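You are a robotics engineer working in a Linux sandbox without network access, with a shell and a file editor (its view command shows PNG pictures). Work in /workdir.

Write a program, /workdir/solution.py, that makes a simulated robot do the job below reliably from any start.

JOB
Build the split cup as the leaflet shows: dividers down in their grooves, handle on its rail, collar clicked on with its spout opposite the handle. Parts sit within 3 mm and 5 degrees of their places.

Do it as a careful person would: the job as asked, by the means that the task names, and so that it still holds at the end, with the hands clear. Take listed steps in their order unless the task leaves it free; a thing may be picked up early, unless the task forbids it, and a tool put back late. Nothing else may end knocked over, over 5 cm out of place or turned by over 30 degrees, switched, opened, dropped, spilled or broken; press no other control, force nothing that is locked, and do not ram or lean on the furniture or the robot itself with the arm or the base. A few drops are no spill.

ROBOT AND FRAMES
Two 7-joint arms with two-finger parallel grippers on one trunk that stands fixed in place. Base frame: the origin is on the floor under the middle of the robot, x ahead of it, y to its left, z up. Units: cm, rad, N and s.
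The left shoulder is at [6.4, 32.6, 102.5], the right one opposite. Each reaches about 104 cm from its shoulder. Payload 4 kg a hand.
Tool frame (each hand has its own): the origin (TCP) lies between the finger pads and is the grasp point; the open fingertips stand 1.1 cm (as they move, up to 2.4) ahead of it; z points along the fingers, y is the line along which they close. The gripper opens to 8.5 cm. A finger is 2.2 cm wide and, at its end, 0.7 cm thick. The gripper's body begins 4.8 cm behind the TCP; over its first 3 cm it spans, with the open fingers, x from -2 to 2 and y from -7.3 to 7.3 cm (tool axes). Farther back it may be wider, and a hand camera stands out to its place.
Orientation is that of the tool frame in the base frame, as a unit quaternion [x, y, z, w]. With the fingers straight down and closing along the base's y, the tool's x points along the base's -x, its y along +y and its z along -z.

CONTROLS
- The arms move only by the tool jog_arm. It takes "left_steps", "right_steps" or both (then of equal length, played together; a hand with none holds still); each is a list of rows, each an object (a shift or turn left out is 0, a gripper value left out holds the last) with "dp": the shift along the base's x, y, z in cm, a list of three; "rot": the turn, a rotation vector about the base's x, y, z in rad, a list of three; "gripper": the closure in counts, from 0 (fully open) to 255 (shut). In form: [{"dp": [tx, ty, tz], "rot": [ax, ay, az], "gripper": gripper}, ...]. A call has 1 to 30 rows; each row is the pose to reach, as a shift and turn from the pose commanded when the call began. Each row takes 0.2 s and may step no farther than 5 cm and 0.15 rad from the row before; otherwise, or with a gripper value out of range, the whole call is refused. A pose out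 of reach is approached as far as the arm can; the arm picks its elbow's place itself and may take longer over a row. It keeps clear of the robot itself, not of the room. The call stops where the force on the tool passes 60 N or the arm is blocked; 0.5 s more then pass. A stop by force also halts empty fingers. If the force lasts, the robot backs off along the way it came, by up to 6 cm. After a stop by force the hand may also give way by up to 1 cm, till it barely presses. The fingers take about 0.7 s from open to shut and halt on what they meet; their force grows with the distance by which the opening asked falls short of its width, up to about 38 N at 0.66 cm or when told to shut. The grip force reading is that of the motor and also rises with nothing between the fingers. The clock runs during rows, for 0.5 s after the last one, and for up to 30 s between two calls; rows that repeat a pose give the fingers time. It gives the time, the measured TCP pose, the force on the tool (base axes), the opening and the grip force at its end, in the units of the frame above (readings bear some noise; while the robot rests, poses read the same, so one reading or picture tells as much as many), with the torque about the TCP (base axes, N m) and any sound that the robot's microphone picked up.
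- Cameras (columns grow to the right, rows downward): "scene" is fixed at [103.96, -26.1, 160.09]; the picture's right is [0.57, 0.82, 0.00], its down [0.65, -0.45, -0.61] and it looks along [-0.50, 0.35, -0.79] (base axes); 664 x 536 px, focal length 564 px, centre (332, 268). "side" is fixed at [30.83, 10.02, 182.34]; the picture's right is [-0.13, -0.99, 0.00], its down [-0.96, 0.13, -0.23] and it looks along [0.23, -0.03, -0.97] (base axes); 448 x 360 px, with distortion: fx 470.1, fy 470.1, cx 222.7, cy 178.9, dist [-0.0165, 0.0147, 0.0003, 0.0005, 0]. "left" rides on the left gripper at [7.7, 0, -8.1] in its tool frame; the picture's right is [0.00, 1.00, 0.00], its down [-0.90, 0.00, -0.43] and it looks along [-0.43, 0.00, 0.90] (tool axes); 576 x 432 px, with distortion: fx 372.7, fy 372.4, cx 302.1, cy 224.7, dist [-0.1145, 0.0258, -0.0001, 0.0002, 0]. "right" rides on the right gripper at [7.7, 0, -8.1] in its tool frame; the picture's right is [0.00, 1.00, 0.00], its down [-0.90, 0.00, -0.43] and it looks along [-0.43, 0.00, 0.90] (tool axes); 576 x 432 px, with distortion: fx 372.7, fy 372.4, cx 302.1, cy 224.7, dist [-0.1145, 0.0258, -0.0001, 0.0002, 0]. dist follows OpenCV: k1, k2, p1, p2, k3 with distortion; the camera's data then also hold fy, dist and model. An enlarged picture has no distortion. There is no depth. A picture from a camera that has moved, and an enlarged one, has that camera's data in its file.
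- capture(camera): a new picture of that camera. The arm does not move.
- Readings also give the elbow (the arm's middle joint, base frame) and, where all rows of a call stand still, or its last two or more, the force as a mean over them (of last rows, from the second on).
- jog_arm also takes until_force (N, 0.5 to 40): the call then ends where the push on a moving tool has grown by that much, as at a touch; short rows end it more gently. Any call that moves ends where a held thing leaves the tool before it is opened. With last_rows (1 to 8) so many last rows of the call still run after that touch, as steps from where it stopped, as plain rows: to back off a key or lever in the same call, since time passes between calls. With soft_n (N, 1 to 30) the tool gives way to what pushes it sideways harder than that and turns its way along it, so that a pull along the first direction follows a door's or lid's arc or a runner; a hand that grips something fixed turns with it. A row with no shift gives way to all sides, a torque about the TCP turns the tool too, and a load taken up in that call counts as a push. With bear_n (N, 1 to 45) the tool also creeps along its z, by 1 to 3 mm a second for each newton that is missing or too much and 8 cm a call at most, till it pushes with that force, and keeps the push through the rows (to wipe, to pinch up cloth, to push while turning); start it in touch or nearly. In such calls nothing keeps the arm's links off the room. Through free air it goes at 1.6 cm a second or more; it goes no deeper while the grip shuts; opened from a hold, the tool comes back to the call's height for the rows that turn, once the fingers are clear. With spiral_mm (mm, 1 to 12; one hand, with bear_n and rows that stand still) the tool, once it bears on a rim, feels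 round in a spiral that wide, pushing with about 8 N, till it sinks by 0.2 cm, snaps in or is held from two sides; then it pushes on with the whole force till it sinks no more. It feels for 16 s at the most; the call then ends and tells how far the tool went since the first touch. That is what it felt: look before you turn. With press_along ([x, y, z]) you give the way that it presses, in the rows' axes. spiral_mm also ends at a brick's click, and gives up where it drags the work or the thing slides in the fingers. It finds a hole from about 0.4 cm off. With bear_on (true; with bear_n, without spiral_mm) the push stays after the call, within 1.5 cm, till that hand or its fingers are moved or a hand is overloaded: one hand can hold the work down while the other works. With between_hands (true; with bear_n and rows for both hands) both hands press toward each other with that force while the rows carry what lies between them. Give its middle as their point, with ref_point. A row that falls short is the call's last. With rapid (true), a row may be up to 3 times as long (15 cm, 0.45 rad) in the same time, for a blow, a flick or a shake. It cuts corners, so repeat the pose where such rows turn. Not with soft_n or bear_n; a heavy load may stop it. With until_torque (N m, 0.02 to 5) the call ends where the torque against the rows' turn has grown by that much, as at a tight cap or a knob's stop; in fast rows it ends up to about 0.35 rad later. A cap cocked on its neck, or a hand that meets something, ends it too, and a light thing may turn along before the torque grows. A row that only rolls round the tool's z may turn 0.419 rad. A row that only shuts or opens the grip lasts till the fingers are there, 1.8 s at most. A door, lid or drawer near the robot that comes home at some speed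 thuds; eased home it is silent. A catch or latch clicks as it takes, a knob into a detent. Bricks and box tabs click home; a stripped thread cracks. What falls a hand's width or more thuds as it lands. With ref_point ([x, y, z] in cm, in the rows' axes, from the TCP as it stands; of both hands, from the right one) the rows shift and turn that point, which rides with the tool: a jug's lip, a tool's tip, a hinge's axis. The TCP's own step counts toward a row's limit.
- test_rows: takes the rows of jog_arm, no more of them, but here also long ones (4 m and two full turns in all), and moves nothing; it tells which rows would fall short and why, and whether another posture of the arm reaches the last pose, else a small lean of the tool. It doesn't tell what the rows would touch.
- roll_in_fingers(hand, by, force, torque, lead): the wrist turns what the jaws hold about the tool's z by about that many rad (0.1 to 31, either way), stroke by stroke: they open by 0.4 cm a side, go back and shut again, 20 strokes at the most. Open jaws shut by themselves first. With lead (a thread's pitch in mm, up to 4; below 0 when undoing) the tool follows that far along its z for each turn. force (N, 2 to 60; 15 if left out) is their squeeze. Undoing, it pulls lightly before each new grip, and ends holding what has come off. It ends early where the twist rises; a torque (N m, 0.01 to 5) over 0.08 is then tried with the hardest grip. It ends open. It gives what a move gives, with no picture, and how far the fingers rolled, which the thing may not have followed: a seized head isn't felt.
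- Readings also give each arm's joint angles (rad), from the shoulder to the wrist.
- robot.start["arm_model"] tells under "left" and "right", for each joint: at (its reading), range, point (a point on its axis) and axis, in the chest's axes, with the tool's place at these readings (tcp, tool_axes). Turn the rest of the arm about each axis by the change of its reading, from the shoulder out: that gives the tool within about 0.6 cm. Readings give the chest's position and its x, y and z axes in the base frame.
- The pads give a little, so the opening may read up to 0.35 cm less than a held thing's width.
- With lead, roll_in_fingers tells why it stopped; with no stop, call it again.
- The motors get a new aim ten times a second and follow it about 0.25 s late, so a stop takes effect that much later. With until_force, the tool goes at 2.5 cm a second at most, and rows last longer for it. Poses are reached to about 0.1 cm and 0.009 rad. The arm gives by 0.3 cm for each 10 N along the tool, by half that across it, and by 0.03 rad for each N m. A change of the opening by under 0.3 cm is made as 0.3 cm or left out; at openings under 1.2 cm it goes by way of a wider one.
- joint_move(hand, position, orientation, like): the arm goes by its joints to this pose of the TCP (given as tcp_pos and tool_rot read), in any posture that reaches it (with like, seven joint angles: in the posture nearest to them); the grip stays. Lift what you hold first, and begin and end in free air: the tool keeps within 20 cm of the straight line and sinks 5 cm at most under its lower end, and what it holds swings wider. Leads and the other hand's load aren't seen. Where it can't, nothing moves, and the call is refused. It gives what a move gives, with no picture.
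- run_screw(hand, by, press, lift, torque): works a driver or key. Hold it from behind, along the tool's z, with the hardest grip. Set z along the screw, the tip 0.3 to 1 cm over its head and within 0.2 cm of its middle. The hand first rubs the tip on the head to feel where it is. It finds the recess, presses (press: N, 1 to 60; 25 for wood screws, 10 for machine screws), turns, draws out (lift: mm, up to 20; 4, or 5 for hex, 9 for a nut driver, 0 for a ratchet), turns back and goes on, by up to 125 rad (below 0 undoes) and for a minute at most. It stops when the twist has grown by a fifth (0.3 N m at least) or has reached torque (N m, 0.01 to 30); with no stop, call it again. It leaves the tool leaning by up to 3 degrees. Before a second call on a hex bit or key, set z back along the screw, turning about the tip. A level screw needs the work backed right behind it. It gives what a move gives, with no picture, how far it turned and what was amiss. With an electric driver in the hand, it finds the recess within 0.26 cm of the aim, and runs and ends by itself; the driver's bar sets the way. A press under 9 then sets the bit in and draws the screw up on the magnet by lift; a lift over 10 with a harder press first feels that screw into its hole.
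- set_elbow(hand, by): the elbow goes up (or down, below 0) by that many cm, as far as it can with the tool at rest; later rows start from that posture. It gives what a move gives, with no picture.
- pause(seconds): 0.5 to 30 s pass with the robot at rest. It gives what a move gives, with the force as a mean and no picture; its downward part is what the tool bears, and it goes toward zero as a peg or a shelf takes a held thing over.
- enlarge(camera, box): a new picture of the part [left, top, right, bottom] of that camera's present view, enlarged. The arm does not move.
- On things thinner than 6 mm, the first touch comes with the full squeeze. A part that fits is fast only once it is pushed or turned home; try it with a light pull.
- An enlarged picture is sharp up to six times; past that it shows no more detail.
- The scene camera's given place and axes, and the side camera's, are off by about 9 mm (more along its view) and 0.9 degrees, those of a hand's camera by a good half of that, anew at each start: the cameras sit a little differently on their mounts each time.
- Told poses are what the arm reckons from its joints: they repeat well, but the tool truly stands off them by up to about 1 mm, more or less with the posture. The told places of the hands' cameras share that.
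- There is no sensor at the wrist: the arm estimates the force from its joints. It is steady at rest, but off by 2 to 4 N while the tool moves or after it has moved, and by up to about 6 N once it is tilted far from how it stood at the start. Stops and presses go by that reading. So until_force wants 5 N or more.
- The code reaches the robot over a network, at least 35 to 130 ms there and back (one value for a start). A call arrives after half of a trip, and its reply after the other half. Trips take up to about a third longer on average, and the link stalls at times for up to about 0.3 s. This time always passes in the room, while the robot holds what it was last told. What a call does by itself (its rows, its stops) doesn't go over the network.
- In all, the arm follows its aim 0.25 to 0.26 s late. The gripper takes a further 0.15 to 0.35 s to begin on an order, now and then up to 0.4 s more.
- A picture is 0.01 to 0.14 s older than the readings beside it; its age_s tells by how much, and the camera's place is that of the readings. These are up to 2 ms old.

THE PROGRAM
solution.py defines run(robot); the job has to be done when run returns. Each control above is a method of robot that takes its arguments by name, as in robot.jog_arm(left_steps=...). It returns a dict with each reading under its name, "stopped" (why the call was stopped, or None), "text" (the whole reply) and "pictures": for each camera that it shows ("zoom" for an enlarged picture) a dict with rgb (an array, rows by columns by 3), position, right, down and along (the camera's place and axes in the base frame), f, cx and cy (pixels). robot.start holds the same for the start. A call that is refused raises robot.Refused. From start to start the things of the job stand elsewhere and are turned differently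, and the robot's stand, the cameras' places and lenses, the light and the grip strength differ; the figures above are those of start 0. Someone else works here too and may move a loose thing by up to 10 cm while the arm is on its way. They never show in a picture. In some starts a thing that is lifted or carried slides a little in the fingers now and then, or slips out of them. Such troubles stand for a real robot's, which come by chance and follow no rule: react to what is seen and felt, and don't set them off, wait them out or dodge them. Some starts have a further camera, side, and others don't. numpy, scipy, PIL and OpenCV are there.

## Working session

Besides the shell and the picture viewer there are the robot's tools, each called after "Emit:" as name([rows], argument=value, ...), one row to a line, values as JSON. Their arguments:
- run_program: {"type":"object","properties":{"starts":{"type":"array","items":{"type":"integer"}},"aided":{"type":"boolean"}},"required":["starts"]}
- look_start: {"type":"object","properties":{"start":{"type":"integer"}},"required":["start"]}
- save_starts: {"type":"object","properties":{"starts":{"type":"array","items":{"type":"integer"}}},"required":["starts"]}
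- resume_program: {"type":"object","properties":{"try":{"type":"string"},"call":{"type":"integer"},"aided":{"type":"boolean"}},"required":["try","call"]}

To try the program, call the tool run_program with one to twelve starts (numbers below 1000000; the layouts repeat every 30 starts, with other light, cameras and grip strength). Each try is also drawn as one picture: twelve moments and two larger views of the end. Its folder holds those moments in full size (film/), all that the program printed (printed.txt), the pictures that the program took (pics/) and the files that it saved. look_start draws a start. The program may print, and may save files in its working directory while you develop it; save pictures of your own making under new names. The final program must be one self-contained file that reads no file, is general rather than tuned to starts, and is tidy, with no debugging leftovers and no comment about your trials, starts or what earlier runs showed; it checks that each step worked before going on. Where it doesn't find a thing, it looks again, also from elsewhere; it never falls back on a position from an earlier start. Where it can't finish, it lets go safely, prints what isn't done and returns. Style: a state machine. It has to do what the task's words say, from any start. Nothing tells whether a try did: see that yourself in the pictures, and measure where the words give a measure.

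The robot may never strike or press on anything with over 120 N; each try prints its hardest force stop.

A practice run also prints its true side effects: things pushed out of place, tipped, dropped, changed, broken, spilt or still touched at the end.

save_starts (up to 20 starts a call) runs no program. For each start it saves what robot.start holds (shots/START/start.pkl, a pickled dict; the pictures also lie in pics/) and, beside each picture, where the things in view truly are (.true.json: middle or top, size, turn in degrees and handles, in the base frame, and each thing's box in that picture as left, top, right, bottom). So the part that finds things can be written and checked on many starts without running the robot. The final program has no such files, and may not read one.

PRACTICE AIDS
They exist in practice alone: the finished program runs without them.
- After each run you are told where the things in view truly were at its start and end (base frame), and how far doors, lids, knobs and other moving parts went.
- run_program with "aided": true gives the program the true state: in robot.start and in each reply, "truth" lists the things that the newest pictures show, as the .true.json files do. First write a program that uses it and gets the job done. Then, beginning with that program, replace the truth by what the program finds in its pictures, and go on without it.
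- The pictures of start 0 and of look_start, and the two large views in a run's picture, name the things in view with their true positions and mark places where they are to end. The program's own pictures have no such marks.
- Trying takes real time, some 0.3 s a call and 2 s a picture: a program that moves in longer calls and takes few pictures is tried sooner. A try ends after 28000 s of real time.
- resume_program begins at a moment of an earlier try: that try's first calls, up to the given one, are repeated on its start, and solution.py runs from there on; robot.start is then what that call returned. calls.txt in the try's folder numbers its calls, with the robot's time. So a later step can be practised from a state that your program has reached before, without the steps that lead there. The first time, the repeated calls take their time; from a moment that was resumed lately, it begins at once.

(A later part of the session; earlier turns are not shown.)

```bash
cd /workdir && cat src/i_job.py
```

```text
# ---------------------------------------------------------------- the job

SURVEY_POSES = ((45, 0, 114, 0), (56, 14, 112, 0), (50, 30, 114, 15))  # x, y outward, z, heading
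CUP_VIEWS = ((30, 25, 34), (70, 5, 28), (115, 15, 25), (170, -25, 22), (220, 0, 23),
             (270, 10, 21), (315, 28, 28))  # heading from the bearing, pitch, distance
PART_VIEWS = ((28, 27), (60, 2), (125, 10), (-35, 15))  # heading from the part's face, pitch
RAIL_HEADING, FARTHEST_CUP = rad(-115), 67.5
ABOVE, HOVER, PINCH_DEPTH, MOST_SLIDE = 3.0, 0.5, 1.2, 2.0
TOUCH = 7.0
PROBES = ((0, 0), (0, 0.13), (0, -0.13), (0.11, 0), (-0.11, 0), (0, 0.25), (0, -0.25))
PUSHES = ((10, 0.5), (15, 1.6))  # force, and how far short of its aim the part may stop at that force
FINE, NEAR, ROUGH, WIDE = (0.2, 0.1), (0.4, 0.2, 0.1), (0.6, 0.4, 0.2), (1.5, 0.8, 0.4, 0.2, 0.1)
HELD_GUESSES = ((0, 0, FINE), (0, 0, NEAR), (0.6, 0, NEAR), (1.2, 0, NEAR), (0, 0, WIDE),  # sunk, swung
                *((sunk, swung, WIDE) for sunk in (0.5, 1.7, 3) for swung in (0, 18, -18)))
PRESS_STEP, PRESS_DEPTH = 0.2, 3.0
HELD_SPREAD = (0.6, 0.05, 0.6, 0.015, 0.2, 0.015)
SLID = (0.5, 0.5, 0.08, 1e-4, 1e-4, 1e-4)
NUDGED = (0.15, 0.15, 0.08, 1e-4, 1e-4, 0.02)
LOOSE = (0.2, 0.2, 0.2, 0.02, 0.02, 0.02)
TABLE_LEVELS, CUP_LEVELS = (0, 0.45, 0.9, 2.0, 3.3), np.arange(0.4, 11.5, 0.7)  # where a part may rest
PATIENCE = 20  # setbacks and detours
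MISHAPS = (Setback, ValueError, IndexError, TypeError)  # the latter arise from pictures that show too little


class Goal(NamedTuple):
    """A pose to take a thing to, and how awkward it is to go on from there."""

    frame: np.ndarray
    then: object = None  # the state that takes it there
    twin: np.ndarray = None  # if this is its seat, how it is turned in it
    cost: float = 0.0


class Plan(NamedTuple):
    """Which arm takes a thing by which grasp, and where to."""

    arm: Arm
    grasp: Grasp
    goal: Goal
    cost: float


def cheapest(plans):
    return min((plan for plan in plans if plan and plan.cost < math.inf),
               key=lambda plan: plan.cost, default=None)


class Job:
    """The state machine: each state is a method that returns the next one."""

    def __init__(self, robot):
        self.link = Link(robot)
        self.bench = Bench(self.link)
        self.cup = self.bench.cup
        self.overview = []
        self.calibrated = []
        self.thing = self.plan = None
        self.views = []
        self.surveys = 0
        self.patience = PATIENCE

    def run(self):
        state = self.unfold
        while state and self.patience > 0:
            note("STATE", state.__name__, self.thing and self.thing.name, "t", self.link.readings["t"])
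            try:
                state = state()
            except MISHAPS as setback:
                note("" if isinstance(setback, Setback) else "CRASH " + _tb.format_exc())
                print(f"setback in {state.__name__}: {setback}")
                state, self.patience = self.recover, self.patience - 1
        if state:
            self.give_up()

    def holders(self):
        return [arm for arm in self.bench.arms if arm.load]

    def free_arms(self):
        return [arm for arm in self.bench.arms if not arm.load]

    @staticmethod
    def nearest(thing, arms):
        return min(arms, key=lambda arm: math.dist(thing.centre, arm.shoulder))

    # ---- getting to know the bench

    def unfold(self):
        for arm in self.bench.arms:
            arm.unfold()
        return self.survey

    def survey(self):
        """Takes wide pictures from high up and finds the leaflet, the cup and the parts."""
        bench, views = self.bench, []
        aside = np.array([2, -3, 1]) * (self.surveys % 3)
        self.surveys += 1
        for arm in self.free_arms():
            bench.make_way(arm)
            arm.grip(OPEN)
            for *place, heading in SURVEY_POSES:
                place = (place + aside) * (1, arm.side, 1)
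                bench.travel(arm, tool_down(place, rad(heading) * arm.side, rad(13)))
                views.append(bench.view(arm))
        bench.leaflet = bench.leaflet or find_leaflet(
            [(a, b) for a, b in itertools.pairwise(views) if a.mount is b.mount])
        if bench.leaflet is None:
            raise Setback("the leaflet was not found")
        bench.set_cup(self.find_cup(views))
        if not self.calibrated:
            bench.table = self.cup.frame[2, 3]
        self.overview = views if len(views) > len(SURVEY_POSES) else []
        self.map_bench()
        return self.inspect if self.nearest(self.cup, self.free_arms()) in self.calibrated else self.calibrate

    def find_cup(self, views):
        """Roughly where the cup stands, told by its rim or by the collar that covers it."""
        bench, collar, last_seen = self.bench, self.bench.collar, self.cup.frame
        tables = np.array([bench.table] if self.calibrated else TABLE_HEIGHTS)
        grid = Grid((35, -50), (self.leaflet_foot(tables.mean()), 50), 0.2)
        score, rim = find_rim(views, grid, tables + CUP_HEIGHT)
        note("rim", score, rim)
        if score > 0.2:
            return pose(rim - UP * CUP_HEIGHT, (0, 0, 0) if last_seen is None else rotvec(last_seen))
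        if self.thing not in bench.parts:
            raise Setback("the cup was not found")
        grid = Grid(self.cup.centre - 12, self.cup.centre + 12, 0.5)
        score, frame = search(collar.shape, collar.tint, [shift(z=bench.table) @ collar.seat], views, grid)[0]
        note("collar on cup", score, desc(frame), off(collar, frame))
        return frame @ inverse(collar.seat) if self.thing is collar and score > 0.58 else last_seen

    def leaflet_foot(self, z):
        normal, offset = self.bench.leaflet
        return -(offset + normal[2] * z) / normal[0]

    def map_bench(self, known=()):
        """Finds the table's edge, the boards and, roughly, the loose parts in the overview."""
        bench, views = self.bench, self.overview
        if not views:
            return
        foot = self.leaflet_foot(bench.table)
        bench.edge = find_table_edge(views, Grid((foot - 35, -25), (foot - 12, 35), 0.4), bench.table)
        grid = bench.grid = Grid((bench.edge, -60), (foot, 60), 0.5)
        masks = [tint_mask(view, "wood").astype(np.float32) for view in views]
        wood = grid.blend(views, masks, bench.table + BOARD_THICKNESS, doubt=0.1) > 0.35
        bench.wood = fill_boards(wood)
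        for tint in dict.fromkeys(part.tint for part in bench.parts):
            self.find_loose([part for part in bench.parts
                             if part.tint == tint and not part.seated and part not in known])
        if self.thing not in bench.parts:
            bench.slots = [pose(part.frame[:3, 3], UP * heading_of(part.frame[:3, 0]))
                           for part in bench.dividers if part.frame is not None]
        note("table", bench.table, "edge", bench.edge, "foot", foot)

    def find_loose(self, alike):
        """Finds parts that look alike in the overview; the one nearest to the robot comes first."""
        bench, grid, frames = self.bench, self.bench.grid, []
        likely = np.where(bench.wood, 1, 0.88) * (grid.distance(self.cup.frame[:3, 3]) > 5)
        for part in alike:
            if part.missed is not None:
                likely[grid.distance(part.missed) < 5] *= 0.8
        for part in alike:
            lies = part.lies if self.thing in alike else part.lies[:2]
            rests = [part.resting(way, bench.table + 0.6) for way in lies]
            score, frame = search(part.shape, part.tint, rests, self.overview, grid, likely)[0]
            likely *= grid.distance(apply(frame, part.middle)) > 5
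            frames += [frame] * (score > 0.37)
            note("coarse", part.name, round(score, 2), desc(frame), off(part, frame))
        for part, frame in itertools.zip_longest(alike, sorted(frames, key=lambda found: found[0, 3])):
            part.frame = frame

    def calibrate(self):
        """Goes round the empty cup with a hand's camera, to measure it and how that camera sits."""
        bench, cup, views = self.bench, self.cup, []
        arm = self.nearest(cup, [arm for arm in bench.arms if arm not in self.calibrated])
        bench.make_way(arm)
        for standpoint in CUP_VIEWS:
            views.append(self.look_at_cup(arm, *standpoint, margin=1.5))
            bench.block(views, [])
            centre_on_rim(views[-1], cup.frame)
            frame, _ = fit(bench.cup_model(RIM), views, cup.frame, UNTURNED, ROUGH, mount=arm.mount)
            agreement = fit(bench.cup_model(RIM), views[-1:], frame, SLID, FINE)[1]
            note("view", round(agreement, 2), desc(frame), mdesc(arm.mount.error))
            if agreement < 0.5:
                arm.mount.error = np.eye(4)
                raise Setback("the cup is not where it was")
            bench.set_cup(frame)
        self.measure_cup(views, arm.mount)
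        bench.table = cup.frame[2, 3]
        self.calibrated.append(arm)
        self.map_bench()
        return self.choose

    def inspect(self):
        """Measures the cup anew from close by, and sees whether the part in work is in or on it."""
        bench, cup, part = self.bench, self.cup, self.thing
        arm = self.nearest(cup, self.free_arms())
        bench.make_way(arm)
        views = self.views = [self.look_at_cup(arm, *standpoint, margin=4) for standpoint in CUP_VIEWS[:3]]
        missing = part in bench.parts and not self.holders()
        if missing:
            part.seated, part.frame = False, None
            self.measure_loose(part, cup.centre)
        bench.block(views, bench.bodies(but=(cup,)))
        frame, agreement = best_fit([fit(model, views, cup.frame, UNTURNED, ROUGH)
                                     for model in (bench.cup_model(RIM)[:1], bench.cup_model(RIM))])
        note("inspect", round(agreement, 2), desc(frame))
        if agreement < 0.45:
            raise Setback("the cup is not where it was")
        bench.set_cup(frame)
        self.measure_cup(views)
        on_cup = missing and (self.settle(part, views) or part.frame is not None)
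        self.map_bench(known=[part] if on_cup else [])
        return self.choose

    def look_at_cup(self, arm, turn, pitch, distance, margin):
        heading = arm.bearing(self.cup.centre) + arm.side * rad(turn)
        return self.bench.look(arm, self.cup, heading, rad(pitch), distance, margin)

    def measure_cup(self, views, mount=None):
        """Finds how the cup is turned, and then its exact pose."""
        bench, cup, groups = self.bench, self.cup, (RIM, RIBS)
        bench.block(views, [(cup.shape, cup.frame)])
        turned = best_turn(bench.cup_model(RIBS, RAIL), cup.frame, views)
        turned, _ = best_fit([bench.fit_cup(views, turned @ spin(z=turn), groups, UPRIGHT, (0.15,))
                              for turn in (0, 0.05, -0.05)])
        bench.fit_cup(views, turned, groups, UPRIGHT, (0.15, 0.1), mount=mount)
        note("mount", views[0].mount is bench.arms[0].mount and "left" or "right", mdesc(views[0].mount.error), "-", desc(cup.frame), off(cup, cup.frame))

    def settle(self, part, views):
        """Tells from the pictures whether the part sits in its place."""
        clicked = part is self.bench.collar and self.link.snapped
        part.seated = self.bench.shows_seated(views, part) or clicked
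        self.bench.set_cup(self.cup.frame)
        return part.seated

    # ---- deciding what comes next

    def choose(self):
        bench, cup, self.overview = self.bench, self.cup, []
        if self.holders():
            return self.plan.goal.then
        empty = not any(part.frame is not None and bench.is_over_cup(part.centre) for part in bench.parts)
        if cup.seat is None or (empty and any(np.greater(apart(cup.frame, cup.seat), (3, rad(20))))):
            self.thing = cup
            return self.plan_cup
        if len(self.calibrated) < 2:
            return self.calibrate
        self.thing = next((part for part in bench.parts if not part.seated), bench.collar)
        if not self.thing.seated:
            return self.locate
        return self.finish if self.link.snapped else self.press

    def plan_cup(self):
        """Picks a bare spot that both arms reach well, with the rail toward the robot."""
        bench = self.bench
        spots, room = bench.level_spots(6.5, but=(self.cup,))
        if len(spots) == 0:
            raise Setback("there is no free spot for the cup")
        awkward = bench.reach(spots) + 1.3 * bench.brink(spots) + 2 * np.maximum(0, 12 - room)
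        awkward += np.maximum(0, spots[:, 0] - FARTHEST_CUP)
        self.cup.seat = pose(spots[awkward.argmin()], (0, 0, RAIL_HEADING))
        self.plan = self.best_plan(self.cup, self.calibrated, [Goal(self.cup.seat, self.set_down)], rise=1.5)
        if self.plan is None:
            raise Setback("the cup is out of reach")
        self.views = []
        return self.approach

    def locate(self):
        """Measures the part from close by and plans how to take it."""
        bench, part = self.bench, self.thing
        if part.frame is None:
            raise Setback(f"the {part.name} was not found")
        arm = self.nearest(part, bench.arms)
        bench.make_way(arm)
        bearing, self.views = arm.bearing(part.centre), []
        face = wrap(2 * (heading_of(part.frame[:3, 1]) - bearing)) / 2
        for turn, pitch in PART_VIEWS:
            heading = bearing + np.clip(face, -0.4, 0.4) + arm.side * rad(turn)
            self.views = self.views[-1:] + [bench.look(arm, part, heading, rad(pitch), 26, margin=3)]
            if len(self.views) == 2 and self.measure_loose(part, part.centre):
                break
        else:
            part.missed = part.centre
            raise Setback(f"the {part.name} is not where it was")
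        self.plan = self.plan_part(part)
        if self.plan is None:
            raise Setback(f"the {part.name} cannot be taken as it lies")
        return self.approach

    def guess_poses(self, part, centre):
        """The likeliest poses of the part near this point in the latest close views."""
        bench, views, guesses = self.bench, self.views, []
        levels, reach = (CUP_LEVELS, 4.5) if bench.is_over_cup(centre) else (TABLE_LEVELS, 3)
        rests = [part.resting(way, bench.table + z) for way in part.lies for z in levels]
        grid = Grid(centre - reach, centre + reach, 0.2)
        for _, frame in search(part.shape, part.tint, rests, views, grid):
            if len(guesses) < 10 and all(part.turn_between(frame, guess) > rad(20) for guess in guesses):
                guesses.append(frame)
        if part is not bench.collar:
            return guesses
        tilts = [np.eye(4)] + [pose(UP * 0.4, rad(10) * toward(rad(way))) for way in range(0, 360, 60)]
        ring, _ = best_fit([fit([Edges(part.shape, (BODY,))], views, guesses[0] @ tilt, TILTED,
                                (1.0, 0.7, 0.4, 0.2)) for tilt in tilts])
< truncated lines 304-441 >
...   # ---- moving a thing

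    def approach(self):
        """Brings the fingers in front of the thing, where it rests or in the other hand."""
        bench, thing, arm, grasp = self.bench, self.thing, self.plan.arm, self.plan.grasp
        note("plan", arm.name, round(self.plan.cost, 2), "grasp", mdesc(grasp.frame), grasp.width, "goal", desc(self.plan.goal.frame), self.plan.goal.then.__name__)
        grasp.cost += 1.5  # should this grasp fail, another one is preferred
        if not bench.other(arm).load:
            bench.make_way(arm)
        arm.grip(grasp.opening)
        bench.travel(arm, thing.frame @ grasp.frame @ shift(z=-BACK_OFF))
        self.confirm(arm, thing)
        arm.move(thing.frame @ grasp.frame @ shift(z=-BACK_OFF))
        return self.slide if grasp in thing.touches else self.pick

    def slide(self):
        """Bears lightly on the lying part and draws it along the table."""
        part, arm, goal = self.thing, self.plan.arm, self.plan.goal.frame
        touch = part.frame @ self.plan.grasp.frame
        arm.move(shift(z=HOVER) @ touch, pace=1.0)
        if not arm.feel(shift(z=-PINCH_DEPTH) @ touch, TOUCH - 1, pace=0.15):
            raise Setback(f"the fingertips did not meet the {part.name}")
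        note("touch", mdesc(inverse(touch) @ arm.frame), arm.reading("wrist_force"))
        arm.follow(straight(arm.aim, goal @ inverse(part.frame) @ arm.aim, 0.5),
                   bear_n=TOUCH, press_along=[0, 0, -1])
        note("slid", mdesc(inverse(goal @ self.plan.grasp.frame) @ arm.frame), arm.reading("wrist_force"))
        arm.aim, part.frame = arm.frame, goal
        arm.back_off()
        self.patience -= 1
        return self.locate

    def pick(self):
        """Grips the thing and lifts it, or has the other hand let go of it."""
        bench, thing, arm, grasp = self.bench, self.thing, self.plan.arm, self.plan.grasp
        other, pinch, take = bench.other(arm), grasp not in thing.grasps, thing.frame @ grasp.frame
        if arm.feel(take, TOUCH) and not pinch:
            arm.back_off()
            raise Setback(f"the fingers met something on their way to the {thing.name}")
        if pinch:
            arm.feel(take @ shift(z=PINCH_DEPTH), TOUCH - 1, pace=0.15)
            note("pinch", mdesc(inverse(take) @ arm.frame), arm.gap, arm.reading("wrist_force"))
        arm.grip(grasp.width - 1.3 if pinch else SHUT)
        note("gripped", arm.gap, arm.reading("gripper_force"), arm.reading("wrist_force"), mdesc(inverse(take) @ arm.frame))
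        if not max(0.5 * grasp.width, grasp.width - 1) < arm.gap < grasp.width + 0.6:
            arm.grip(grasp.opening)
            arm.back_off()
            raise Setback(f"the fingers did not close on the {thing.name}")
        arm.load, arm.grasp, arm.taken_from = thing, grasp, thing.frame
        arm.least_gap = max(arm.gap / 3, pinch * (grasp.width - 1))
        arm.in_hand = inverse(grasp.held @ inverse(take) @ arm.frame if pinch else grasp.held)
        if other.load:
            other.release()
        else:
            arm.move(shift(z=bench.lift_height(thing, thing.frame)) @ arm.aim, pace=0.7)
        note("lifted", arm.gap, arm.reading("wrist_force"))
        return self.plan.goal.then

    def confirm(self, arm, thing):
        """Measures the thing once more, with the camera of the hand that is about to take it."""
        bench, is_cup = self.bench, thing is self.cup
        view = bench.view(arm, surround(apply(thing.frame, thing.outline), 1.0))
        model = bench.cup_model(RIM, RIBS) if is_cup else thing.model
        for earlier in self.views:
            earlier.looseness = 3.0
        frame, _ = fit(model, self.views + [view], thing.frame, NUDGED if is_cup else LOOSE, (0.4, 0.2, 0.1))
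        agreement = agreement_at(model, [view], frame)
        note("before grasp", round(agreement, 2), mdesc(inverse(thing.frame) @ frame), off(thing, frame))
        if agreement < 0.4:
            raise Setback(f"the {thing.name} has been moved")
        thing.frame = frame

    def set_down(self):
        self.put(self.plan.arm, self.plan.goal.frame)
        self.patience -= 1
        return self.choose

    def put(self, arm, frame):
        """Sets what the hand holds down at this pose."""
        bench, thing, target = self.bench, arm.load, frame @ inverse(arm.in_hand)
        bench.make_way(arm)
        bench.travel(arm, bench.holding_over(arm, frame))
        arm.feel(shift(z=-0.4) @ target, TOUCH - 1, pace=0.25)
        note("set down", mdesc(inverse(frame) @ thing.frame), arm.gap)
        arm.release()
        thing.frame = frame

    def hand_over(self):
        """Holds the part out to the other hand and plans how that one takes it to its seat."""
        bench, part, giver = self.bench, self.thing, self.plan.arm
        taker = bench.other(giver)
        bench.travel(giver, self.plan.goal.frame @ inverse(giver.in_hand))
        self.views = [bench.view(giver, surround(apply(part.frame, part.outline), 1.5))]
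        if giver.grasp.width < 1:  # held by its faces, it shows this camera only its edge
            self.views.append(bench.look(taker, part, taker.bearing(part.centre), rad(28), 26))
        self.measure_held(giver, self.views)
        self.plan = self.plan_seating(part, [taker])
        if self.plan is None:
            raise Setback(f"the {part.name} cannot be handed over")
        return self.approach

    def sight_cup(self, arm, part):
        """Measures the cup anew with both cameras; returns their pictures of it and the part."""
        bench, cup = self.bench, self.cup
        points = np.vstack([apply(cup.frame, cup.shape.points[cup.shape.groups == OUTER_RIM]),
                            apply(part.frame, part.outline)])
        views = [bench.view(a, surround(points, 0.8)) for a in (arm, bench.other(arm))]
        views[1].looseness = 3.0
        before, groups = shift(z=bench.table - cup.frame[2, 3]) @ cup.frame, (RIM, RIBS, RAIL)
        slid, _ = fit(bench.cup_model(RIM), views, before, SLID, (0.9, 0.5))
        guess, _ = best_fit([bench.fit_cup(views, guess, groups, NUDGED, (0.25, 0.15))
                             for guess in (before, slid)])
        _, agreement = bench.fit_cup(views, guess, groups, NUDGED, (0.15, 0.1), register=True)
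        note("cup", round(agreement, 2), mdesc(inverse(before) @ cup.frame), off(cup, cup.frame))
        if agreement < 0.3:
            bench.set_cup(before)
            raise Setback("the cup has been moved")
        return views

    def over_seat(self, height):
        """The pose of the part in work this far above its seat."""
        return self.cup.frame @ shift(z=height) @ self.thing.seat @ self.plan.goal.twin

    def align(self):
        """Holds the part just over its seat while the other hand's camera watches from the side."""
        bench, part, arm = self.bench, self.thing, self.plan.arm
        bench.make_way(arm)
        bench.travel(arm, self.over_seat(part.entry + ABOVE) @ inverse(arm.in_hand))
        self.watch(bench.other(arm), part)
        self.measure_held(arm, self.sight_cup(arm, part))
        aside = pose(self.cup.frame[:3, 0] * part.standoff)
        arm.move(aside @ self.over_seat(part.entry + ABOVE) @ inverse(arm.in_hand))
        if arm.feel(aside @ self.over_seat(part.entry + HOVER) @ inverse(arm.in_hand), TOUCH):
            raise Setback(f"the {part.name} met something above its seat")
        for _ in range(4):
            self.measure_held(arm, self.sight_cup(arm, part))
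            hover = self.over_seat(part.entry + HOVER)
            distance, angle = apart(hover, part.frame)
            arm.move(hover @ inverse(arm.in_hand), pace=0.5)
            if distance < 0.2 and angle < 0.03:
                return self.insert
        raise Setback(f"the {part.name} does not come to rest over its seat")

    def measure_held(self, arm, views):
        """Measures the part in the fingers, where it may have slid."""
        part, pivot, fits = arm.load, inverse(arm.in_hand), []
        for sunk, swung, spans in HELD_GUESSES:
            guess = shift(z=-sunk) @ arm.frame @ spin(y=rad(swung)) @ arm.in_hand
            fits.append(fit(part.model, views, guess, HELD_SPREAD, spans, pivot))
            if len(fits) > 2 and best_fit(fits)[1] > 0.8:
                break
        frame, agreement = best_fit(fits)
        note("held", round(agreement, 2), "moved", mdesc(inverse(part.frame) @ frame), "to seat", self.plan.goal.twin is not None and mdesc(inverse(self.over_seat(0)) @ frame), off(part, frame), [round(f[1], 2) for f in fits])
        if agreement < 0.55:
            raise Setback(f"the {part.name} is not seen in the fingers")
        part.frame, arm.in_hand = frame, inverse(arm.frame) @ frame
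        if apart(inverse(arm.in_hand), arm.grasp.held)[0] > MOST_SLIDE and part not in self.bench.dividers:
            raise Setback(f"the {part.name} has slid too far in the fingers")

    def watch(self, arm, part):
        bench, cup = self.bench, self.cup
        entry = cup.frame @ shift(z=part.entry) @ part.seat
        points = apply(entry, part.outline[part.outline[:, 2] < 3])
        across = min((heading_of(k * cup.frame[:3, 1]) for k in (1, -1)), key=abs)
        heading = (across + arm.bearing(cup.centre)) / 2
        arm.grip(OPEN)
        bench.face(arm, points, heading, rad(32), 27, but=(cup, *bench.parts))

    def insert(self):
        """Feels the part into its place, trying a little to the side where it lands on an edge."""
        part, arm = self.thing, self.plan.arm

        def tool_at(height, aside):
            return pose(self.cup.frame[:3, :2] @ aside) @ self.over_seat(height) @ inverse(arm.in_hand)

        def short_of(height, aside, force, pace):
            arm.feel(tool_at(height, aside), force, pace)
            note("lower", round(height, 2), aside, mdesc(inverse(self.over_seat(0)) @ part.frame), arm.reading("wrist_force"), arm.reading("wrist_torque"))
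            return part.frame[2, 3] - self.over_seat(height)[2, 3]

        self.link.snapped = False
        for probe in PROBES:
            arm.move(tool_at(part.entry + HOVER, probe), pace=0.5)
            if short_of(max(part.entry - 1.3, part.drop - 0.1), probe, TOUCH, 0.15) < 0.4:
                break
        else:
            raise Setback(f"the {part.name} did not enter")
        if not part.drop and all(short_of(-0.3, probe, force, 0.4) > slack for force, slack in PUSHES):
            raise Setback(f"the {part.name} did not go down")
        arm.release()
        part.seated = part is self.bench.collar
        return self.check

    def check(self):
        """Makes sure that the part sits in its place, and takes the watching arm away."""
        part, arm = self.thing, self.plan.arm
        if not self.settle(part, self.sight_cup(arm, part)):
            raise Setback(f"the {part.name} is not seen in its place")
        self.bench.make_way(arm)
        return self.choose

    def plan_press(self):
        """A pose in the collar's frame for each hand, at opposite points of its wall."""
        bench, collar, plans = self.bench, self.bench.collar, []
        for angle in (45, 60, 90, 120, 135, 225, 240, 270, 300, 315):
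            leftward, choices = collar.frame[1, :3] @ toward(rad(angle)), []
            if leftward < 0:
                continue
            for arm, side in zip(bench.arms, (0, 180)):
                choices.append(min(
                    ((touch, cost + self.effort(
                        arm, collar, [shift(z=z) @ collar.frame @ touch for z in (0, ABOVE)], SHUT))
                     for touch, cost in collar_presses(rad(angle + side))), key=lambda choice: choice[1]))
            touches, costs = zip(*choices)
            plans.append((touches, sum(costs) + 10 * (1 - leftward)))
        touches, cost = min(plans, key=lambda plan: plan[1])
        note("press plan", [round(p[1], 1) for p in plans], [mdesc(t) for t in touches])
        if cost == math.inf:
            raise Setback("the collar cannot be reached to press it home")
        return touches

    def press(self):
        """Presses the collar with both hands, at opposite sides, until it clicks."""
        bench, collar = self.bench, self.bench.collar
        touches = self.plan_press()
        bench.withdraw()
        for arm, touch in zip(bench.arms, touches):
            arm.grip(SHUT)
            bench.travel(arm, shift(z=ABOVE) @ collar.frame @ touch)
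        views = self.sight_cup(self.plan.arm, collar)
        seen, _ = fit(collar.model, views, collar.frame, NUDGED, NEAR)
        note("before press", _, mdesc(inverse(collar.frame) @ seen), off(collar, seen))
        if apart(seen, collar.frame)[1] > rad(4):
            raise Setback("the collar has turned on the cup")
        for arm, touch in zip(bench.arms, touches):
            arm.move(shift(z=HOVER) @ collar.frame @ touch, pace=1.0)
        for _ in range(round(PRESS_DEPTH / PRESS_STEP)):
            stopped = bench.lift_both(-PRESS_STEP)
            note("   press", [(mdesc(inverse(collar.frame @ t) @ a.frame), a.gap, a.reading("wrist_force")) for a, t in zip(bench.arms, touches)])
            if stopped or self.link.snapped:
                break
        for _ in range(3):
            bench.lift_both(min(4, (collar.frame @ touches[0])[2, 3] + ABOVE - bench.arms[0].aim[2, 3]))
        if not self.link.snapped:
            raise Setback("the collar did not click")
        return self.check

    # ---- ends

    def let_go(self):
        """Lowers what a hand holds until it rests, and opens."""
        for arm in self.holders():
            arm.feel(shift(z=self.bench.table - arm.aim[2, 3]) @ arm.aim, TOUCH, pace=0.25)
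            arm.release()

    def recover(self):
        """Takes the hands out of the work, to look at everything again.

        A divider held by its tab stays in the hand; anything else is put back and taken anew.
        """
        try:
            self.bench.withdraw()
            if any(arm.load not in self.bench.dividers or arm.grasp not in arm.load.grasps
                   for arm in self.holders()):
                self.put_back()
        except NoWay:
            self.let_go()
        self.bench.withdraw()
        return self.survey

    def finish(self):
        self.bench.withdraw()
        print("the split cup is built")

    def put_back(self):
        for arm in self.holders():
            self.put(arm, arm.taken_from)

    def give_up(self):
        """Puts down what is in hand, takes the arms away and tells what is left to do."""
        for step in (self.bench.withdraw, self.put_back, self.let_go, self.bench.withdraw):
            with contextlib.suppress(*MISHAPS):
                step()
        undone = [f"{part.name} not in place" for part in self.bench.parts if not part.seated]
        undone += ["collar not clicked on"] * (not self.link.snapped)
        print("not done:", ", ".join(undone) or "the arms are not parked")


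def run(robot):
    Job(robot).run()
```

```bash
cd /workdir && sed -n 255,445p src/i_job.py
```

```text
        bench = self.bench
        spots, room = bench.level_spots(6.5, but=(self.cup,))
        if len(spots) == 0:
            raise Setback("there is no free spot for the cup")
        awkward = bench.reach(spots) + 1.3 * bench.brink(spots) + 2 * np.maximum(0, 12 - room)
        awkward += np.maximum(0, spots[:, 0] - FARTHEST_CUP)
        self.cup.seat = pose(spots[awkward.argmin()], (0, 0, RAIL_HEADING))
        self.plan = self.best_plan(self.cup, self.calibrated, [Goal(self.cup.seat, self.set_down)], rise=1.5)
        if self.plan is None:
            raise Setback("the cup is out of reach")
        self.views = []
        return self.approach

    def locate(self):
        """Measures the part from close by and plans how to take it."""
        bench, part = self.bench, self.thing
        if part.frame is None:
            raise Setback(f"the {part.name} was not found")
        arm = self.nearest(part, bench.arms)
        bench.make_way(arm)
        bearing, self.views = arm.bearing(part.centre), []
        face = wrap(2 * (heading_of(part.frame[:3, 1]) - bearing)) / 2
        for turn, pitch in PART_VIEWS:
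            heading = bearing + np.clip(face, -0.4, 0.4) + arm.side * rad(turn)
            self.views = self.views[-1:] + [bench.look(arm, part, heading, rad(pitch), 26, margin=3)]
            if len(self.views) == 2 and self.measure_loose(part, part.centre):
                break
        else:
            part.missed = part.centre
            raise Setback(f"the {part.name} is not where it was")
        self.plan = self.plan_part(part)
        if self.plan is None:
            raise Setback(f"the {part.name} cannot be taken as it lies")
        return self.approach

    def guess_poses(self, part, centre):
        """The likeliest poses of the part near this point in the latest close views."""
        bench, views, guesses = self.bench, self.views, []
        levels, reach = (CUP_LEVELS, 4.5) if bench.is_over_cup(centre) else (TABLE_LEVELS, 3)
        rests = [part.resting(way, bench.table + z) for way in part.lies for z in levels]
        grid = Grid(centre - reach, centre + reach, 0.2)
        for _, frame in search(part.shape, part.tint, rests, views, grid):
            if len(guesses) < 10 and all(part.turn_between(frame, guess) > rad(20) for guess in guesses):
                guesses.append(frame)
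        if part is not bench.collar:
            return guesses
        tilts = [np.eye(4)] + [pose(UP * 0.4, rad(10) * toward(rad(way))) for way in range(0, 360, 60)]
        ring, _ = best_fit([fit([Edges(part.shape, (BODY,))], views, guesses[0] @ tilt, TILTED,
                                (1.0, 0.7, 0.4, 0.2)) for tilt in tilts])
        turned = [best_turn([Edges(part.shape, groups)], ring, views, 2.5) for groups in ((SPOUT,), None)]
        return [*turned, ring]

    def measure_loose(self, part, centre):
        """Fits the part, near this point, to the latest close views. Returns whether they show it."""
        taken, fits = [other.centre for other in self.bench.parts if other.seated], [(None, 0)]
        for guess in self.guess_poses(part, centre):
            for wide in ((), (1.0,)):
                frame, agreement = fit(part.model, self.views, guess, FREE, wide + (0.6, 0.4, 0.2, 0.1))
                if all(math.dist(apply(frame, part.middle), place) > 0.7 for place in taken):
                    fits.append((frame, agreement))
            if best_fit(fits)[1] > 0.8:
                break
        frame, agreement = best_fit(fits)
        note("loose", part.name, [round(f[1], 2) for f in fits[1:]], agreement and desc(frame), agreement and off(part, frame))
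        if agreement < 0.72:
            return False
        part.frame = max((frame @ twin for twin in part.twins), key=lambda twin: twin[2, 2])
        return True

    def effort(self, arm, thing, frames, opening):
        """How awkward these tool poses are; infinite if one is out of reach or not clear."""
        strain = max(arm.strain(frame) for frame in frames)
        if strain > 1:
            return math.inf
        room = self.bench.clearance(arm, frames, opening, but=(thing,))
        return 4 * strain ** 2 + max(0, 0.6 - room) if room > 0.05 else math.inf

    def best_plan(self, thing, arms, goals, rise, source=None, grasps=None):
        """The easiest way to take the thing from the source to one of the goals, or None."""
        bench, best = self.bench, None
        source = thing.frame if source is None else source
        lift = shift(z=bench.lift_height(thing, source))
        grasps = sorted(thing.grasps if grasps is None else grasps, key=lambda grasp: grasp.cost)
        for grasp, arm in itertools.product(grasps, arms):
            if best and best.cost <= grasp.cost + min(goal.cost for goal in goals):
                break
            take = source @ grasp.frame
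            if take[2, 2] > -0.3 or arm.strain(take) > 1:
                continue
            ends = [(goal, [shift(z=z) @ goal.frame @ grasp.held for z in (0, rise)]) for goal in goals]
            ends = [(goal, poses) for goal, poses in ends
                    if poses[0][2, 2] < -0.3 and max(map(arm.strain, poses)) <= 1]
            approach = [take, take @ shift(z=-BACK_OFF)]
            if not ends or (bench.other(arm).load
                            and bench.separation(arm, approach, grasp.opening)[0] < 0.3):
                continue
            cost = grasp.cost + self.effort(arm, thing, [*approach, lift @ take], grasp.opening)
            if cost < (best.cost if best else math.inf):
                best = cheapest([best] + [
                    Plan(arm, grasp, goal, cost + goal.cost + self.effort(arm, thing, poses, grasp.width)
                         + 0.3 * abs(arm.posture(take)[2] - arm.posture(poses[0])[2]))
                    for goal, poses in ends])
        return best

    def plan_part(self, part):
        """The most direct of the plans that bring the part nearer to its seat, or None."""
        restage = self.plan_hand_over if part.pinches else self.plan_standing
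        return (self.plan_seating(part, self.bench.arms) or restage(part)
                or self.plan_sliding(part) or self.plan_laying(part))

    def plan_seating(self, part, arms, source=None):
        seats = [Goal(self.cup.frame @ shift(z=part.drop) @ part.seat @ twin, self.align, twin)
                 for twin in part.twins]
        return self.best_plan(part, arms, seats, part.entry + ABOVE, source)

    def stages(self, part, arms, frames, then):
        """As goals, those of the poses from which one of these arms can take the part to its seat."""
        plans = [self.plan_seating(part, arms, frame) for frame in frames]
        return [Goal(frame, then, cost=plan.cost) for frame, plan in zip(frames, plans) if plan]

    def free_spots(self, part):
        """A few level spots near the part, in reach and with room round them, the best first."""
        bench = self.bench
        spots, room = bench.level_spots(np.ptp(part.box[:, 0]) / 2 + 2, but=(part,), on_wood=True)
        awkward = bench.reach(spots) + 2 * bench.brink(spots) + 3 * np.maximum(0, 11 - room)
        awkward += np.linalg.norm(spots - part.centre, axis=1)
        return spots[awkward.argsort()][:60:12]

    def plan_standing(self, part):
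        """A plan to stand the part on a free spot from which it can be taken to its seat."""
        arms, lying = self.bench.arms, part.frame
        for x, y, z in self.free_spots(part):
            goals = self.stages(part, arms, [shift(x, y) @ part.resting(spin(z=rad(turn)), z)
                                             for turn in range(0, 360, 30)], self.set_down)
            plans = [self.best_plan(part, arms, goals, ABOVE, lying @ twin) for twin in part.twins]
            for twin, plan in zip(part.twins, plans):
                if plan and plan is cheapest(plans):
                    part.frame = lying @ twin
                    return plan
        return None

    def plan_hand_over(self, part):
        """A plan to lift the fallen part and hold its tab out to the other hand, close by."""
        bench, (x, y, _) = self.bench, part.centre
        if not self.best_plan(part, bench.arms, [Goal(part.frame)], 0, grasps=part.pinches):
            return None
        spots = [np.array([max(x, bench.edge + 8), y, bench.table + 1]), *self.free_spots(part)]
        places = [spot + UP * height for spot in spots for height in (5, 8, 11, 15)]
        for place in sorted(places, key=lambda place: math.dist(place, part.centre) + place[2]):
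            plans = []
            for taker in bench.arms:
                frames = [pose(place, UP * rad(turn) * taker.side) @ spin(y=rad(45)) @ spin(z=rad(face))
                          @ shift(z=-3) for turn in (65, 90, 115) for face in (90, -90, 0, 180)]
                goals = [goal._replace(cost=goal.cost + 2 * apart(goal.frame, part.frame)[1])
                         for goal in self.stages(part, [taker], frames, self.hand_over)]
                plans.append(self.best_plan(part, [bench.other(taker)], goals, ABOVE, grasps=part.pinches))
            if cheapest(plans):
                return cheapest(plans)
        return None

    def open_lies(self, part, frames, then):
        """As goals, those of the lying poses at which the part is easily picked up."""
        easy = [grasp for grasp in part.pinches if abs(grasp.frame[1, 2]) > 0.99] or part.grasps
        plans = [self.best_plan(part, self.bench.arms, [Goal(frame)], 0, frame, easy) for frame in frames]
        return [Goal(frame, then, cost=3 * plan.cost + math.dist(apply(frame, part.middle), part.centre) / 4)
                for frame, plan in zip(frames, plans) if plan]

    def plan_sliding(self, part):
        """A plan to slide the hemmed-in part, if it lies flat, to where there is room round it."""
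        if not part.touches or abs(part.frame[2, 1]) < 0.95:
            return None
        bench, steps = self.bench, (0, 2, -2, 4.5, -4.5, 7, -7)
        frames = [pose(part.centre + (x, y, 0), UP * rad(turn)) @ pose(-part.centre) @ part.frame
                  for x, y, turn in itertools.product(steps, steps, range(-90, 91, 30))
                  if x >= min(0, bench.edge + 7 - part.centre[0])]
        goals = self.open_lies(part, [frame for frame in frames if bench.can_slide(part, frame)], self.slide)
        goals = sorted(goals, key=lambda goal: goal.cost)[:8]
        return self.best_plan(part, bench.arms, goals, ABOVE, grasps=part.touches)

    def plan_laying(self, part):
        """A plan to take the hemmed-in part out and lay it down on a free spot."""
        frames = [shift(x, y) @ part.resting(spin(z=rad(turn)) @ spin(x=rad(tilt)), z)
                  for x, y, z in self.free_spots(part) for turn in range(0, 360, 45) for tilt in (90, -90)]
        return self.best_plan(part, self.bench.arms, self.open_lies(part, frames, self.set_down), ABOVE,
                              grasps=[*part.end_pinches, *part.pinches])

    # ---- moving a thing

    def approach(self):
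        """Brings the fingers in front of the thing, where it rests or in the other hand."""
        bench, thing, arm, grasp = self.bench, self.thing, self.plan.arm, self.plan.grasp
```

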